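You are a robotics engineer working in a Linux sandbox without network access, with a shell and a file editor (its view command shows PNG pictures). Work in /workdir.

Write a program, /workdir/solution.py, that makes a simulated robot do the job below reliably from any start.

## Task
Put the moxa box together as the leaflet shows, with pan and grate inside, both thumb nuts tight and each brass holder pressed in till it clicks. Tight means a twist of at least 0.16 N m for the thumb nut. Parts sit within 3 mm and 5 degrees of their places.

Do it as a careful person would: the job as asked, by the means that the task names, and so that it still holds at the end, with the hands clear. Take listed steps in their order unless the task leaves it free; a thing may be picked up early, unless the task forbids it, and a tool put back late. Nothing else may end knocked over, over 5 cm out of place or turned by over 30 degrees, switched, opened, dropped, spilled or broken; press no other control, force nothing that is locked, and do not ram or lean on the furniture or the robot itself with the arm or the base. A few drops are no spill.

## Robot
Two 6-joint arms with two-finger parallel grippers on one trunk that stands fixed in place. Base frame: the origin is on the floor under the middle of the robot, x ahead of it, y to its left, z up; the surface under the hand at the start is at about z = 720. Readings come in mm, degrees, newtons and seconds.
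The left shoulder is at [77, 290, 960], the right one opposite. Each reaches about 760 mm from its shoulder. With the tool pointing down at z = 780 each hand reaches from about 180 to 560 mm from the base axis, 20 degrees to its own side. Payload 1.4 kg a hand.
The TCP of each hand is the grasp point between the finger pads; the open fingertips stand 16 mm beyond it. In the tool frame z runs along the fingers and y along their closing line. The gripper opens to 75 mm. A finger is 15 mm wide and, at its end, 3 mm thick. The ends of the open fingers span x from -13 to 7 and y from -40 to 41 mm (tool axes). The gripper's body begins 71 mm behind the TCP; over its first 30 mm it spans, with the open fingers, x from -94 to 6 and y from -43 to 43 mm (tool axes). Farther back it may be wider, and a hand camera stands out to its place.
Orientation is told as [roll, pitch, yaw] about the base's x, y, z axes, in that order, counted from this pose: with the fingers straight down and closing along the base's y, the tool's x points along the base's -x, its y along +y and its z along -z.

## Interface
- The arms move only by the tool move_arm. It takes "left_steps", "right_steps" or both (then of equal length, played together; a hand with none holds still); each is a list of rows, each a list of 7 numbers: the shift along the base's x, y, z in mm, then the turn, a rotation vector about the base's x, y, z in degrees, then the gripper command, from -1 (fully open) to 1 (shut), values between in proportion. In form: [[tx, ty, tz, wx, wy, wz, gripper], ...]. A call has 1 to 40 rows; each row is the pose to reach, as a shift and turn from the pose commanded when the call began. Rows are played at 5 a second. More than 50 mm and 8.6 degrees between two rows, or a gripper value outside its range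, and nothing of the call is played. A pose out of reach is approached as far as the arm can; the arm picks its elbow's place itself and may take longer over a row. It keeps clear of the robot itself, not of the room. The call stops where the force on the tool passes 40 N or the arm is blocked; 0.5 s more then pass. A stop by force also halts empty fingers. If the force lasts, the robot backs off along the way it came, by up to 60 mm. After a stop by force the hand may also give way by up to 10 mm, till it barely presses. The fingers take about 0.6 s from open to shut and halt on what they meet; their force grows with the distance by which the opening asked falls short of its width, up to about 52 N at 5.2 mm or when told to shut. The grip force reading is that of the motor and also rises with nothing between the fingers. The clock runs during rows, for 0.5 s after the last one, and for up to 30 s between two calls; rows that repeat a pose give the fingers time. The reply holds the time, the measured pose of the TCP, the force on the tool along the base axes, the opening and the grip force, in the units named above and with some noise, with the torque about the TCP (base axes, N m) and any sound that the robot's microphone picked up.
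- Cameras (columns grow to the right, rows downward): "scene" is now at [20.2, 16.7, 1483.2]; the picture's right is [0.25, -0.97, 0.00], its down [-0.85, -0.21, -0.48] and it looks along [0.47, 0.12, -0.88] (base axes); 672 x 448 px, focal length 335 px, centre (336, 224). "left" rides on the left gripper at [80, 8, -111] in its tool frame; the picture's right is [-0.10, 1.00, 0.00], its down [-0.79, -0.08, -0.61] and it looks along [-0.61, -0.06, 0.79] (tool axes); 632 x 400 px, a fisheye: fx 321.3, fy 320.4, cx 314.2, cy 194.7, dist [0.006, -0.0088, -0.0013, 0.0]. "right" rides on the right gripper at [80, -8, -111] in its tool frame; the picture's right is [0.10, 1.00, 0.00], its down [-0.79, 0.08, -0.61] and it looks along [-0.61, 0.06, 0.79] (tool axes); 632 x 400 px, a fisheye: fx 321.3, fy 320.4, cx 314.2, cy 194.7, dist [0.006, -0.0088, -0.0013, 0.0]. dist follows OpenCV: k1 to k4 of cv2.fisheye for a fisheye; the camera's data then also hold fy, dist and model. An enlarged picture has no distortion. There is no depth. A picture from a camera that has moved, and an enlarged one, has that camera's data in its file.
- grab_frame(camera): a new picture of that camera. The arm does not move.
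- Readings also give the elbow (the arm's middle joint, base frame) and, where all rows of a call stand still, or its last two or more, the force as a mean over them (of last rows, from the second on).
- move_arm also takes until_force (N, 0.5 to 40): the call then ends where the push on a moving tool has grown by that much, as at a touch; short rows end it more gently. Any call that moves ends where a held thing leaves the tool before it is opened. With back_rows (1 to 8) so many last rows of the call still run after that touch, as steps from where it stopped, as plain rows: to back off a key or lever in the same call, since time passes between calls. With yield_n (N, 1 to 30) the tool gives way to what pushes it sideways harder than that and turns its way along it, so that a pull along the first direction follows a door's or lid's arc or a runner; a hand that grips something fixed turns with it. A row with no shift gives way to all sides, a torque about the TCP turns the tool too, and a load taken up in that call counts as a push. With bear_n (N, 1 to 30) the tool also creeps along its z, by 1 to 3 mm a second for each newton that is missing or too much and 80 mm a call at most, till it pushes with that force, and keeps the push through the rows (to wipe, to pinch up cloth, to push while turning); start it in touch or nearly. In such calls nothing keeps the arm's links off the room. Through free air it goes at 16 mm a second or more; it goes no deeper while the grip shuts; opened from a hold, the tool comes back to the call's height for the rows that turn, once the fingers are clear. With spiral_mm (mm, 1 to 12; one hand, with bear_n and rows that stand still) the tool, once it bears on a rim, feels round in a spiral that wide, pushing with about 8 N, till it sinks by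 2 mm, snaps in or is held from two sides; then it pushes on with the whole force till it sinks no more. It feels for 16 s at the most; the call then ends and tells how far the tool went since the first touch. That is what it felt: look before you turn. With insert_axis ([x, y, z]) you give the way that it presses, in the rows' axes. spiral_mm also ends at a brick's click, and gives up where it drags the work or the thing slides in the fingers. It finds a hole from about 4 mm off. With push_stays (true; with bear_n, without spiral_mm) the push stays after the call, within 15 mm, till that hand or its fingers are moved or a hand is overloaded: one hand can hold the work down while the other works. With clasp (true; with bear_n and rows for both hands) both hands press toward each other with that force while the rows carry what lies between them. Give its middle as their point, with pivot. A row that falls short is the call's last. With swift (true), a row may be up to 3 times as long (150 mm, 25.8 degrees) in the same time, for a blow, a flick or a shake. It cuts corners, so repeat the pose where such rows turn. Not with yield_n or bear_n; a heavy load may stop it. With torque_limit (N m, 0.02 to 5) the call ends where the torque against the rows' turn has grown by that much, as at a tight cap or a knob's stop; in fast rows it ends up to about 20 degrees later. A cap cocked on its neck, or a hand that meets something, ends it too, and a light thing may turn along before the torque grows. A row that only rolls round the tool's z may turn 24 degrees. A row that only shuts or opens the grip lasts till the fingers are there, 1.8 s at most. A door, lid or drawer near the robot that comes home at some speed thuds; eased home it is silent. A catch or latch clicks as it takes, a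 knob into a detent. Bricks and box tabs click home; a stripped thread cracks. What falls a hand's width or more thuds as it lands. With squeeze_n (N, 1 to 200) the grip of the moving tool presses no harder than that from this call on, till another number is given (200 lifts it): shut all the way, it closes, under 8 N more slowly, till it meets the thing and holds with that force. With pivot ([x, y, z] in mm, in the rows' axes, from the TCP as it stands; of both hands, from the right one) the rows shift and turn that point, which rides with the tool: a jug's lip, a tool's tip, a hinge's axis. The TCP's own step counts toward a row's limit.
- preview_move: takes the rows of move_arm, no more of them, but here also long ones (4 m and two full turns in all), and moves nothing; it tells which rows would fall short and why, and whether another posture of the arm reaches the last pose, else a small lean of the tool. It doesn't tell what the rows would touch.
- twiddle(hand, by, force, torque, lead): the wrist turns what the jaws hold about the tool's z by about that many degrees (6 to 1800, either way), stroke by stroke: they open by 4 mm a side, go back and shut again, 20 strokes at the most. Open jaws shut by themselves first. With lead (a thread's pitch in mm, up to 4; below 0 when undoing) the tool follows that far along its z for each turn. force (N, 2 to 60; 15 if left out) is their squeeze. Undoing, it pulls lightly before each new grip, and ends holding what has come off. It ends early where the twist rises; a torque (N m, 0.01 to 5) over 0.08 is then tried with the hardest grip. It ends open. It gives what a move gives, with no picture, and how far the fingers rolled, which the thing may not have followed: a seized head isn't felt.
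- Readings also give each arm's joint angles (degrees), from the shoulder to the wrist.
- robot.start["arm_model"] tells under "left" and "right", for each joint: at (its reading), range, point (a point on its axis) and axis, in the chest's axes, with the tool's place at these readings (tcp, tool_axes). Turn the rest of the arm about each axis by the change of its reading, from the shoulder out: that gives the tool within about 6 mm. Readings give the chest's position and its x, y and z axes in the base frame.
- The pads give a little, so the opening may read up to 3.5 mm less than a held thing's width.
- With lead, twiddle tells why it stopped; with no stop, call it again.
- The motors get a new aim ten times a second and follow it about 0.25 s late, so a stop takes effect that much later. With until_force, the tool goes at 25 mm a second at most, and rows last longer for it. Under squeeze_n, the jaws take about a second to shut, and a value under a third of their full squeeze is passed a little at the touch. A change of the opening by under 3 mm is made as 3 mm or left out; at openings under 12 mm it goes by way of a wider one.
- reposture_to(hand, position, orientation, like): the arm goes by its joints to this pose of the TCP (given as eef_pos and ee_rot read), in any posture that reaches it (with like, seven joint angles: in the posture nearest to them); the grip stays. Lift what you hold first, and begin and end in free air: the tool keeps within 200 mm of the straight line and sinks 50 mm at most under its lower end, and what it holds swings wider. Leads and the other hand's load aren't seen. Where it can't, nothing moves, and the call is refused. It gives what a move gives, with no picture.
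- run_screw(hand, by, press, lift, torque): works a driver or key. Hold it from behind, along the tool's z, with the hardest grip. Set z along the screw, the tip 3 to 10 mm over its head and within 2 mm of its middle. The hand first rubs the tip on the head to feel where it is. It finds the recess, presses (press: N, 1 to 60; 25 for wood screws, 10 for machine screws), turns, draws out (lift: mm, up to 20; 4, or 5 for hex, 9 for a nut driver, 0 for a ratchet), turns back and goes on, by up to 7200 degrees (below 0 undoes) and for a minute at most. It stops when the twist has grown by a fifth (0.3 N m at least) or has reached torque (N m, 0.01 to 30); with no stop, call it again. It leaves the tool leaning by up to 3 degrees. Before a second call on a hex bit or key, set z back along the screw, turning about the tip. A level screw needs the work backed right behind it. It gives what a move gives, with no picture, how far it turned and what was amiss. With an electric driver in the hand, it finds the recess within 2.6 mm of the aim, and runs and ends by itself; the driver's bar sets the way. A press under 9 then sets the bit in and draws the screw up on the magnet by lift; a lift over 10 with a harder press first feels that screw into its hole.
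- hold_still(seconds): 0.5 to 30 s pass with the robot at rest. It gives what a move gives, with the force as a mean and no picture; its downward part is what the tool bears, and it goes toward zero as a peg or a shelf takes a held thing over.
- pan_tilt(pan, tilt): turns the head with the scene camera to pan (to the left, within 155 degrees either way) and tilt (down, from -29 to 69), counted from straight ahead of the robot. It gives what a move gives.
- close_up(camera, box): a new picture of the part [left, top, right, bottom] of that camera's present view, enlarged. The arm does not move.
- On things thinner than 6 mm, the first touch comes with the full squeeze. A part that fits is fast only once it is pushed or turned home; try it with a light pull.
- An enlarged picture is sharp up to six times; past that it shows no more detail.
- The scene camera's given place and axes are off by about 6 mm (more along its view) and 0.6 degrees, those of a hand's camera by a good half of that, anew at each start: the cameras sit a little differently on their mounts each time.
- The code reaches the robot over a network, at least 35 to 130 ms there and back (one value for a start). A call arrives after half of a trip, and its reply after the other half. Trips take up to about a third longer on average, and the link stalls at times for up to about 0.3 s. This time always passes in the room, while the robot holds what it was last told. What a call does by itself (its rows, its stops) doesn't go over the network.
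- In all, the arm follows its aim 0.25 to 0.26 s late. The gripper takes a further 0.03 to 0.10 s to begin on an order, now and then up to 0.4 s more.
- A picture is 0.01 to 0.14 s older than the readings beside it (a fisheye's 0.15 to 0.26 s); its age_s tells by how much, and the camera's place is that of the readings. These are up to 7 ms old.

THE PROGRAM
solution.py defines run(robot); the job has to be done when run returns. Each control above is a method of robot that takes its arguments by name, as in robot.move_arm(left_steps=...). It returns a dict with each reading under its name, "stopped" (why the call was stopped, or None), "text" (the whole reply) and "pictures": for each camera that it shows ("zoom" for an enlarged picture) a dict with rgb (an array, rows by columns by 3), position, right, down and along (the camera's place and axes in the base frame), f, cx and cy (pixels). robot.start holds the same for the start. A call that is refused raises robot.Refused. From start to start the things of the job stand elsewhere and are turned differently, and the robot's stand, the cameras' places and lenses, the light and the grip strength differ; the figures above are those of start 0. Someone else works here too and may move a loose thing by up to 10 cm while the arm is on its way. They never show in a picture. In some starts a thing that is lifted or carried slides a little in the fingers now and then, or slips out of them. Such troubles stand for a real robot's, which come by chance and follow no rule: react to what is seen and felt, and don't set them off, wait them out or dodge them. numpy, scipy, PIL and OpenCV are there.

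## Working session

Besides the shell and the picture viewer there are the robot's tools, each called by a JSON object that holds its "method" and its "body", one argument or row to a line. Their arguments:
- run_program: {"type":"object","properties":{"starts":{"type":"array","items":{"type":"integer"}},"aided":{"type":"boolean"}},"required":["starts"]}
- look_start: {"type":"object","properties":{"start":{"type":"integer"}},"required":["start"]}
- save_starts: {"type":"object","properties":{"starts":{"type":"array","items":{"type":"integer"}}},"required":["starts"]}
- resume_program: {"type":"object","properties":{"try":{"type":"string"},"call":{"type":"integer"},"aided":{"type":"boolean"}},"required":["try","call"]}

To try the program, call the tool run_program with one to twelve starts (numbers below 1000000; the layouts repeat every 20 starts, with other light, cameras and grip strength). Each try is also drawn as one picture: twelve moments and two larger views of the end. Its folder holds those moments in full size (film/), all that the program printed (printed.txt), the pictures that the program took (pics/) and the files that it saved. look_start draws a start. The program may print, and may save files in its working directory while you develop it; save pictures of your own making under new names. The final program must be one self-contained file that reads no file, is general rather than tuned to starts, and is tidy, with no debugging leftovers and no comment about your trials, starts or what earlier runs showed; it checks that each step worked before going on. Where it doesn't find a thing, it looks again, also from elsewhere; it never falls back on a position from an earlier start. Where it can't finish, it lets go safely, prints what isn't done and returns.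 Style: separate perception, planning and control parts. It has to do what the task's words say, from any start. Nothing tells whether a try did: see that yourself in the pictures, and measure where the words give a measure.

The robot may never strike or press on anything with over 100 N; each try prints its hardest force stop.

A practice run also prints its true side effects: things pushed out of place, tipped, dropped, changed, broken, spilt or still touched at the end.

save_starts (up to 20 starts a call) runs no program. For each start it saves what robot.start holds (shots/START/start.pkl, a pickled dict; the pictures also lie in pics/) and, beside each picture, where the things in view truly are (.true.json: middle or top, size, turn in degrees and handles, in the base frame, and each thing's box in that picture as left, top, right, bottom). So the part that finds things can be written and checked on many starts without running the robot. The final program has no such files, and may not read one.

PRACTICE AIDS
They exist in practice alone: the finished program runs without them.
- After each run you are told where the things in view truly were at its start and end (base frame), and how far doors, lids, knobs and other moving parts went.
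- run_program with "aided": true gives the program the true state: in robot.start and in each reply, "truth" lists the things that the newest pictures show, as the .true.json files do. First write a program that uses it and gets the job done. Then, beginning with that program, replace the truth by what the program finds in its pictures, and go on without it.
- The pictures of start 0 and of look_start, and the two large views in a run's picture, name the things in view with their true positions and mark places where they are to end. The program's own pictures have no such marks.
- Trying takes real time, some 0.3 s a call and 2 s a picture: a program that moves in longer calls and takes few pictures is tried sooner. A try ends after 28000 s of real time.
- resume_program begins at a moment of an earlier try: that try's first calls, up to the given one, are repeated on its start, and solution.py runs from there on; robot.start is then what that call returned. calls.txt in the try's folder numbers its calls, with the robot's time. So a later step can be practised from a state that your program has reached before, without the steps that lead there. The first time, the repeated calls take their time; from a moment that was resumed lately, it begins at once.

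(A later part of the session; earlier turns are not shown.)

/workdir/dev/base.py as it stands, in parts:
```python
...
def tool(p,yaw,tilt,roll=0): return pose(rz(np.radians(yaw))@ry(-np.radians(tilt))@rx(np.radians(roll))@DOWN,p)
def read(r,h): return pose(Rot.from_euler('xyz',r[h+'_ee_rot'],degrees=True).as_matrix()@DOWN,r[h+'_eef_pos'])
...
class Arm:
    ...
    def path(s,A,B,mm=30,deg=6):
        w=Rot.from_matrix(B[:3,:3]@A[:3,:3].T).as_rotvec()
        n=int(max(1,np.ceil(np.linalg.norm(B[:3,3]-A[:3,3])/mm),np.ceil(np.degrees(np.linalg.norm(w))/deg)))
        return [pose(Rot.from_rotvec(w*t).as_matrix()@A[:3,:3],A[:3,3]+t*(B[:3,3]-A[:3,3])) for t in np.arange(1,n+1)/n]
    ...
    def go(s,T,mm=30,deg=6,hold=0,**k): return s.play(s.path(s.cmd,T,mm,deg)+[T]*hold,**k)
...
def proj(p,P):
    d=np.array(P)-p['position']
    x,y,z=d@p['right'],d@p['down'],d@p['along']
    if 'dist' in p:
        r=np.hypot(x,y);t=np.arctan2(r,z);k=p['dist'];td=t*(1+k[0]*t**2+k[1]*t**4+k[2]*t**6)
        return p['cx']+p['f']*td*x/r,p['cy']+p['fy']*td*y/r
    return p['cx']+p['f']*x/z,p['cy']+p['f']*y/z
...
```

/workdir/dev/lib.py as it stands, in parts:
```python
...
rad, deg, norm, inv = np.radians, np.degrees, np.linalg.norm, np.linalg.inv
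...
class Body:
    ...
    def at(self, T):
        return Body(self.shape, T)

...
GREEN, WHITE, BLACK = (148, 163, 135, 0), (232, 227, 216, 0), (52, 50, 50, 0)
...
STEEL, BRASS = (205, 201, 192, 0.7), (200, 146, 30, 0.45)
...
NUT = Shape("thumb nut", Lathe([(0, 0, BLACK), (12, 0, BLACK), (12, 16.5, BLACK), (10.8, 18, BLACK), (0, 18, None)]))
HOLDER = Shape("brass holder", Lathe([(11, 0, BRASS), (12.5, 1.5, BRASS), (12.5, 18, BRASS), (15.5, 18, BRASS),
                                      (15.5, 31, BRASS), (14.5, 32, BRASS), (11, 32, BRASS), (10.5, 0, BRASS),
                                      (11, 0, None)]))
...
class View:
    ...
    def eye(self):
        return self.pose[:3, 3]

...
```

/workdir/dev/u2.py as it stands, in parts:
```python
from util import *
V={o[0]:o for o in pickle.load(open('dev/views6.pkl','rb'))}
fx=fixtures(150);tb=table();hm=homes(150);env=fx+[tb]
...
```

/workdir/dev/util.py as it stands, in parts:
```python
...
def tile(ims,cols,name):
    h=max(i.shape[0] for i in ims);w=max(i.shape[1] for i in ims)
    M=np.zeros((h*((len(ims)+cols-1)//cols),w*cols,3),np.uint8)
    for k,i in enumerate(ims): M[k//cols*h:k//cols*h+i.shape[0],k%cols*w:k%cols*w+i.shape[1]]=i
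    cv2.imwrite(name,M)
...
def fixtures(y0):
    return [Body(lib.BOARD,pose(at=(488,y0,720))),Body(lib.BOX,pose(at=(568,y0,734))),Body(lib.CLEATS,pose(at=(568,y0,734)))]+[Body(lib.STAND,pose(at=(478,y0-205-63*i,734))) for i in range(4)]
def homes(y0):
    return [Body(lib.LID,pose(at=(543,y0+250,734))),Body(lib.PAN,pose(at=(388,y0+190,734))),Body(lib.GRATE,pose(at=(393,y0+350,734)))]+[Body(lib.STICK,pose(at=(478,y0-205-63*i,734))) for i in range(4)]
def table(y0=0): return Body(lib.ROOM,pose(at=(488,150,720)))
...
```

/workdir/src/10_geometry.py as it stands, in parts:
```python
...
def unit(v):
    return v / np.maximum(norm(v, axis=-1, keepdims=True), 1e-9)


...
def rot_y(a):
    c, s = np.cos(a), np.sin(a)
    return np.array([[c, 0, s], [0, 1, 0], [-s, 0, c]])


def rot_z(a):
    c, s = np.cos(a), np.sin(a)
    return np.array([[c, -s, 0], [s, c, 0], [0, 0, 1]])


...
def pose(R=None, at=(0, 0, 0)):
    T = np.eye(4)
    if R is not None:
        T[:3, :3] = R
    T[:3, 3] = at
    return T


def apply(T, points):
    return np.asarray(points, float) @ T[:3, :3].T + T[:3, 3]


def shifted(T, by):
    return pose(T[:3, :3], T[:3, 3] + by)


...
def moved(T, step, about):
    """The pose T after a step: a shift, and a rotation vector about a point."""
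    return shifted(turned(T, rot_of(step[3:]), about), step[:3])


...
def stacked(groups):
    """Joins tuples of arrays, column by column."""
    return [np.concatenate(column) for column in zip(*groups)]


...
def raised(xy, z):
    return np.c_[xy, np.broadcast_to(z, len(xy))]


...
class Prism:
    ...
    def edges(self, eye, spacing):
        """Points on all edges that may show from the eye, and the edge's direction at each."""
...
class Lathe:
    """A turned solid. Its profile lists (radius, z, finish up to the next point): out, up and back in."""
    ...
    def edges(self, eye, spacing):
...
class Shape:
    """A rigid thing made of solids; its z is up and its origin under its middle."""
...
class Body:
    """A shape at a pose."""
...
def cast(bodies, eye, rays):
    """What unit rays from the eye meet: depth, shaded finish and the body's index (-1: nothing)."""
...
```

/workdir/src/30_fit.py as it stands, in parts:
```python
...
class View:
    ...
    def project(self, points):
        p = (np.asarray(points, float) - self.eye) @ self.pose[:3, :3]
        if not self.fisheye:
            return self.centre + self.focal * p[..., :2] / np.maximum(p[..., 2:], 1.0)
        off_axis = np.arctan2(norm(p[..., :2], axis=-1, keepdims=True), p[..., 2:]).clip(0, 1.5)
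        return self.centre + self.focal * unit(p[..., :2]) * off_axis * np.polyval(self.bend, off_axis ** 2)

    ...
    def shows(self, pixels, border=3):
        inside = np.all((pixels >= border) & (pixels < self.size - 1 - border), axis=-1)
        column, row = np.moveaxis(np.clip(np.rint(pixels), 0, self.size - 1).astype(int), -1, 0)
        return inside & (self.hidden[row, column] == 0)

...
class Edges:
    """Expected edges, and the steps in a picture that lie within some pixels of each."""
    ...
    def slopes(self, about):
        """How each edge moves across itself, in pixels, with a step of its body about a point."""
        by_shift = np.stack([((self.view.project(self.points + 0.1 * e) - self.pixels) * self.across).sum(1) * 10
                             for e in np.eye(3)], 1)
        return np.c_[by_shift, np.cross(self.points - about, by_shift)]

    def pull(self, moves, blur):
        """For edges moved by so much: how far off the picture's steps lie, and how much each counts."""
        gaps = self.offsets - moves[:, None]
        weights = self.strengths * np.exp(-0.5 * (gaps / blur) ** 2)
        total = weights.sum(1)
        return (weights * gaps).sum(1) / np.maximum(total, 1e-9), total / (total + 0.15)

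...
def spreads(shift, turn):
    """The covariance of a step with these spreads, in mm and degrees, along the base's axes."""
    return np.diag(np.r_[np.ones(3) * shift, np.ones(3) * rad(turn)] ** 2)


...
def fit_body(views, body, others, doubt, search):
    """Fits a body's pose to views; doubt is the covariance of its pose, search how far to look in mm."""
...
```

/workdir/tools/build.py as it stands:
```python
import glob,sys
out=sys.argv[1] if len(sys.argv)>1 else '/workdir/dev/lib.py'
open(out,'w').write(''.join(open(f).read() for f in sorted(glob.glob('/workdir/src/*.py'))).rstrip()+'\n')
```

View /workdir/v/a.png

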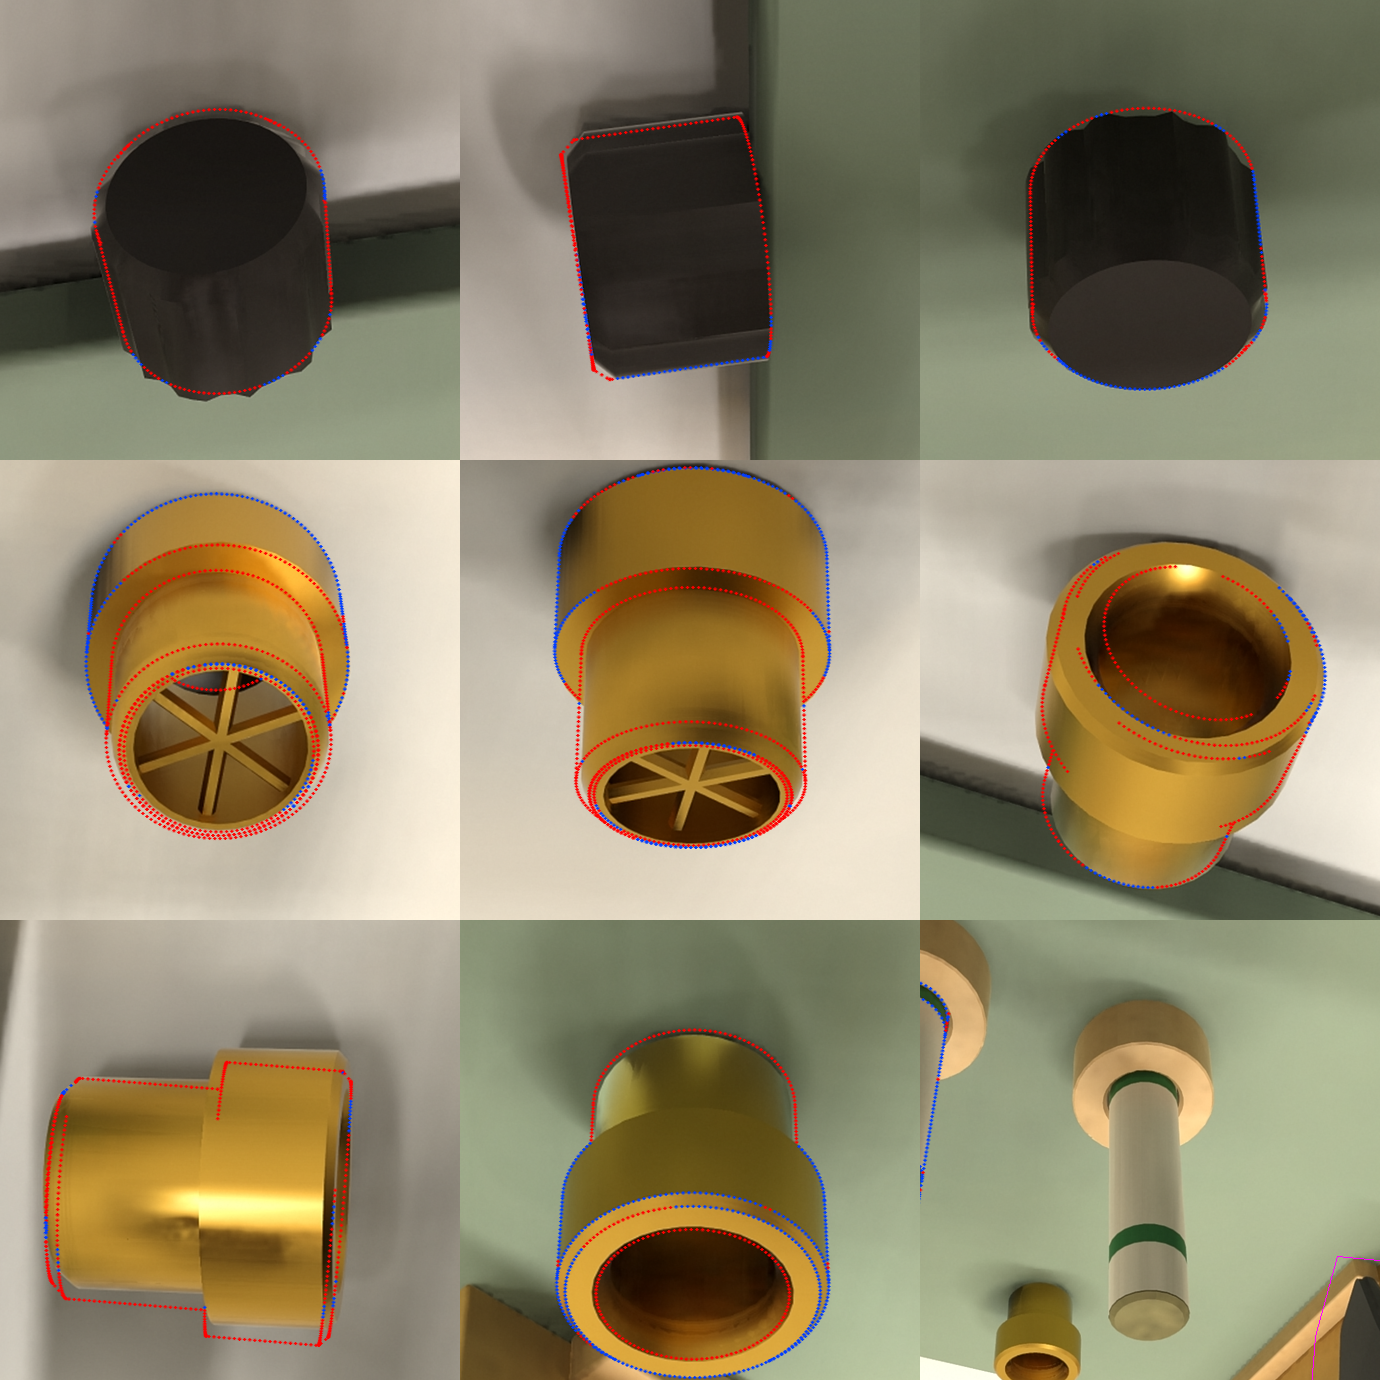

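```bash
cd /workdir && cat > dev/u3.py <<'E'
from util import *
V={o[0]:o for o in pickle.load(open('dev/views6.pkl','rb'))}
fx=fixtures(150);tb=table();hm=homes(150);env=fx+[tb]
def cen(shape,c,R): return pose(R,np.array(c)-R@shape.middle)
def mk(C,F): return Shape('x',Lathe([(r,z,f) for (r,z),f in zip(C,F)]))
def alledges(v,b):
    p,a=stacked(b.shape.solids[0].edges(apply(inv(b.pose),v.eye),.8));L=p;p=apply(b.pose,p);a=a@b.pose[:3,:3].T
    k=(cast([b]+env,v.eye,unit(p-v.eye))[0]>norm(p-v.eye,axis=1)-.3)&v.shows(v.project(p),8)
    return L[k],p[k],a[k]
def solve(C,Fs,cases,sig,name):
    C=np.array(C,float);C0=C.copy();Ts=[]
    for i,T in cases:
        b=Body(mk(C,Fs),T);v=V[i][4]
        best=max([fit_body([v],b.at(shifted(T,o)),env,spreads(3,6),3) for o in [(0,0,0),*(2*np.eye(3)),*(-2*np.eye(3))]],key=lambda f:f.match)
        Ts.append(best.pose)
    for it,blur in enumerate([2,2,2,1.5,1.5,1.2,1,1,1]):
        n=len(C)*2;N=n+6*len(cases);H=np.zeros((N,N));g=np.zeros(N);sh=mk(C,Fs)
        H[:n,:n]=np.diag(1/np.ravel(sig)**2);g[:n]=-H[:n,:n]@(C-C0).ravel();H[n:,n:]=np.kron(np.eye(len(cases)),inv(spreads(3,5)))
        for c,((i,_),T) in enumerate(zip(cases,Ts)):
            v=V[i][4];b=Body(sh,T);L,p,a=alledges(v,b);e=Edges(v,6,p,a,np.tile([20.,0,0],(len(p),1)),np.ones(len(p)))
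            S=e.slopes(b.middle);J=np.zeros((len(p),N));J[:,n+6*c:n+6*c+6]=S
            rz=np.c_[norm(L[:,:2],axis=1),L[:,2]];rdir=raised(unit(L[:,:2]),0)@T[:3,:3].T
            A,D=C[:-1],np.diff(C,axis=0);t=(((rz[:,None]-A)*D).sum(2)/(D*D).sum(1)).clip(0,1);k=norm(rz[:,None]-A-t[...,None]*D,axis=2).argmin(1);t=t[np.arange(len(k)),k]
            for o,w in((0,1-t),(1,t)):
                J[np.arange(len(k)),2*(k+o)]+=w*(S[:,:3]*rdir).sum(1);J[np.arange(len(k)),2*(k+o)+1]+=w*(S[:,:3]@T[:3,2])
            gap,w=e.pull(np.zeros(len(p)),blur);H+=J.T@(J*w[:,None]);g+=J.T@(w*gap)
        x=1.3*np.linalg.solve(H,g);C+=x[:n].reshape(-1,2);C[C0[:,0]==0,0]=0
        Ts=[moved(T,x[n+6*c:n+6*c+6],apply(T,sh.middle)) for c,T in enumerate(Ts)]
    print(name,C.round(2).tolist());ims=[]
    for (i,_),T in zip(cases,Ts):
        v=V[i][4];b=Body(mk(C,Fs),T);print('  ',i,b.middle,b.axis)
        im=v.rgb.astype(np.uint8)[:,:,::-1].copy()
        for p in v.project(alledges(v,b)[1]): cv2.circle(im,tuple(np.rint(p*16).astype(int)),12,(255,0,0),-1,cv2.LINE_AA,4)
        ims.append(im[100:560,90:550])
    return ims
H=[(9.7,0),(10.5,0),(12,1.5),(12,18),(15.5,18),(15.5,31),(14.3,32),(11.2,32),(9.7,26),(9.7,0.01)]
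sig=[(1,.01),(1,.01),(1,1),(1,1),(.01,1),(.01,1),(1,.01),(1,.01),(1,2),(.3,.01)]
a=cen(HOLDER,(358,-338,736),rot_y(np.pi));l=cen(HOLDER,(299,-14,734),rot_z(rad(10))@rot_y(rad(-81)))
ims=solve(H,[BRASS]*10,[(20,a),(21,a),(22,l),(23,l),(24,cen(HOLDER,(458,60,750),np.eye(3)))],sig,'holder')
l=cen(NUT,(318,183.5,732.5),rot_y(rad(-87)))
ims+=solve([(0,0),(12.2,0),(12.3,16),(10.8,18),(0,18)],[BLACK]*5,[(0,l),(1,l),(2,l),(3,cen(NUT,(419,130,743),np.eye(3)))],[(.01,.01),(1,.01),(1,1),(1,.01),(.01,.01)],'nut')
tile(ims,3,'v/a.png')
E
python3 dev/u3.py
```

```text
holder [[9.57, -0.0], [10.42, -0.01], [12.03, 2.15], [12.0, 17.93], [15.48, 17.96], [15.47, 30.96], [14.5, 32.0], [11.44, 32.02], [9.75, 27.36], [9.57, 0.0]]
   20 [ 356.7  -338.9   737.84] [-0.   -0.01 -1.  ]
   21 [ 356.85 -338.91  737.38] [-0.01 -0.   -1.  ]
   22 [299.97 -13.8  734.04] [-0.96 -0.25  0.15]
   23 [303.42 -13.65 729.13] [-0.95 -0.26  0.14]
   24 [457.95  60.06 750.05] [-0.  0.  1.]
nut [[0.0, 0.0], [12.28, 0.0], [12.5, 15.59], [10.53, 18.0], [0.0, 18.0]]
   0 [319.9  183.33 731.87] [-1.    0.01  0.06]
   1 [318.61 182.36 731.66] [-1.   -0.01  0.05]
   2 [317.86 182.43 733.29] [-1.   -0.    0.06]
   3 [418.25 130.01 743.38] [ 0.01 -0.    1.  ]
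```

View /workdir/v/a.png

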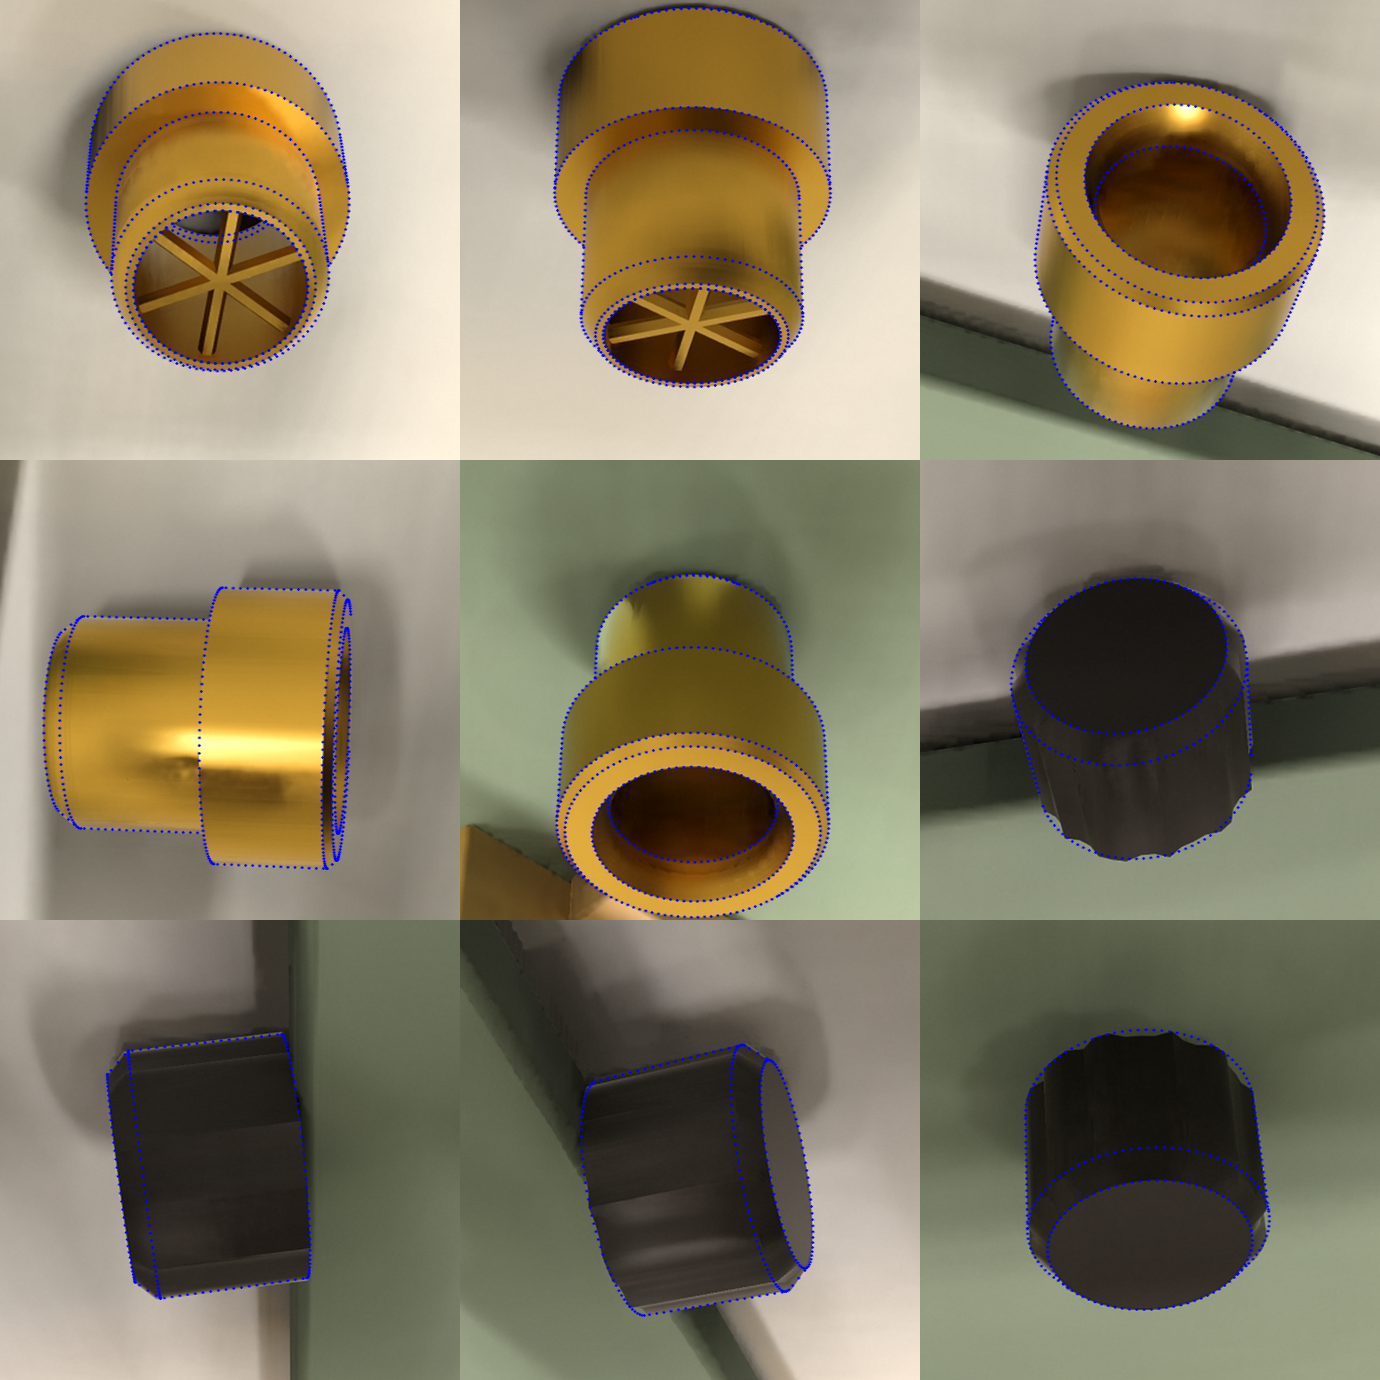

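```bash
cd /workdir && python3 - <<'E'
s=open('src/20_kit.py').read()
a=s.index('NUT = ');b=s.index('STICK = ')
s=s[:a]+'''NUT = Shape("thumb nut", Lathe([(0, 0, BLACK), (12.2, 0, BLACK), (12.4, 15.7, BLACK), (10.5, 18, BLACK), (0, 18, None)]))
HOLDER = Shape("brass holder", Lathe([(r, z, BRASS) for r, z in [
    (9.5, 0), (10.5, 0), (12, 2), (12, 18), (15.5, 18), (15.5, 31), (14.5, 32), (11.5, 32), (9.5, 27), (9.5, 0)]]))
'''+s[b:]
open('src/20_kit.py','w').write(s)
E
python3 tools/build.py
cat > solution.py <<'E'
import sys,os,time,json; sys.path.insert(0,'/workdir/dev')
from base import *
def slim(p): return {k:(np.asarray(v,np.uint8) if k=='rgb' else v) for k,v in p.items()}
def run(robot):
    tr=robot.start['truth']; tr=tr['things'] if isinstance(tr,dict) else tr
    y0=[t for t in tr if 'board' in t['name']][0]['centre'][1]
    L,R=Arm(robot,'left'),Arm(robot,'right');log={'y0':y0,'start':{k:v for k,v in robot.start.items()}}
    L.go(tool([230,y0+330,1030],20,10),mm=45,deg=8);r=R.go(tool([230,y0-490,1030],-10,10),mm=45,deg=8)
    r=robot.pan_tilt(pan=float(np.degrees(np.arctan2(y0-20,500))*.8),tilt=57);log['parked']={k:v for k,v in r.items() if k!='pictures'}
    g=robot.grab_frame(camera='scene');f=g['pictures']['scene'];log['frame']=slim(f);log['truth']=g['truth']
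    uv=np.array([proj(f,(x,y,z)) for x in (215,700) for y in (y0-560,y0+480) for z in (720,800)])
    lo,hi=np.maximum(uv.min(0),0).astype(int),np.minimum(uv.max(0),[672,448]).astype(int);log['tiles']=[]
    for t in range(lo[1],hi[1],74):
        for l in range(lo[0],hi[0],111):
            l,t=min(l,672-111),min(t,448-74)
            log['tiles'].append(([int(l),int(t),int(l+111),int(t+74)],slim(robot.close_up(camera='scene',box=[int(l),int(t),int(l+111),int(t+74)])['pictures']['zoom'])))
    log['hand']=[]
    for A,s,poses in ((L,'left',[([400,y0+60,930],-20,15),([450,y0+130,900],-40,30),([400,y0-40,900],10,25)]),(R,'right',[([380,y0-250,950],25,15),([420,y0-200,930],50,30)])):
        park=A.cmd
        for k,(p,yaw,tilt) in enumerate(poses):
            A.g=[-1,-.2,.4][k]
            r=A.go(tool(p,yaw,tilt),mm=45,deg=8,hold=2)
            log['hand'].append((s,{k:v for k,v in r.items() if k!='pictures'},slim(robot.grab_frame(camera=s)['pictures'][s]),slim(robot.close_up(camera=s,box=[190,100,440,350])['pictures']['zoom'])))
        if s=='left': A.go(park,mm=45,deg=8)
    pickle.dump(log,open('log.pkl','wb'));print(len(log['tiles']))
E
df -h /workdir | tail -1
```

```text
/dev/vda        252G  2.3G   79G   3% /
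```

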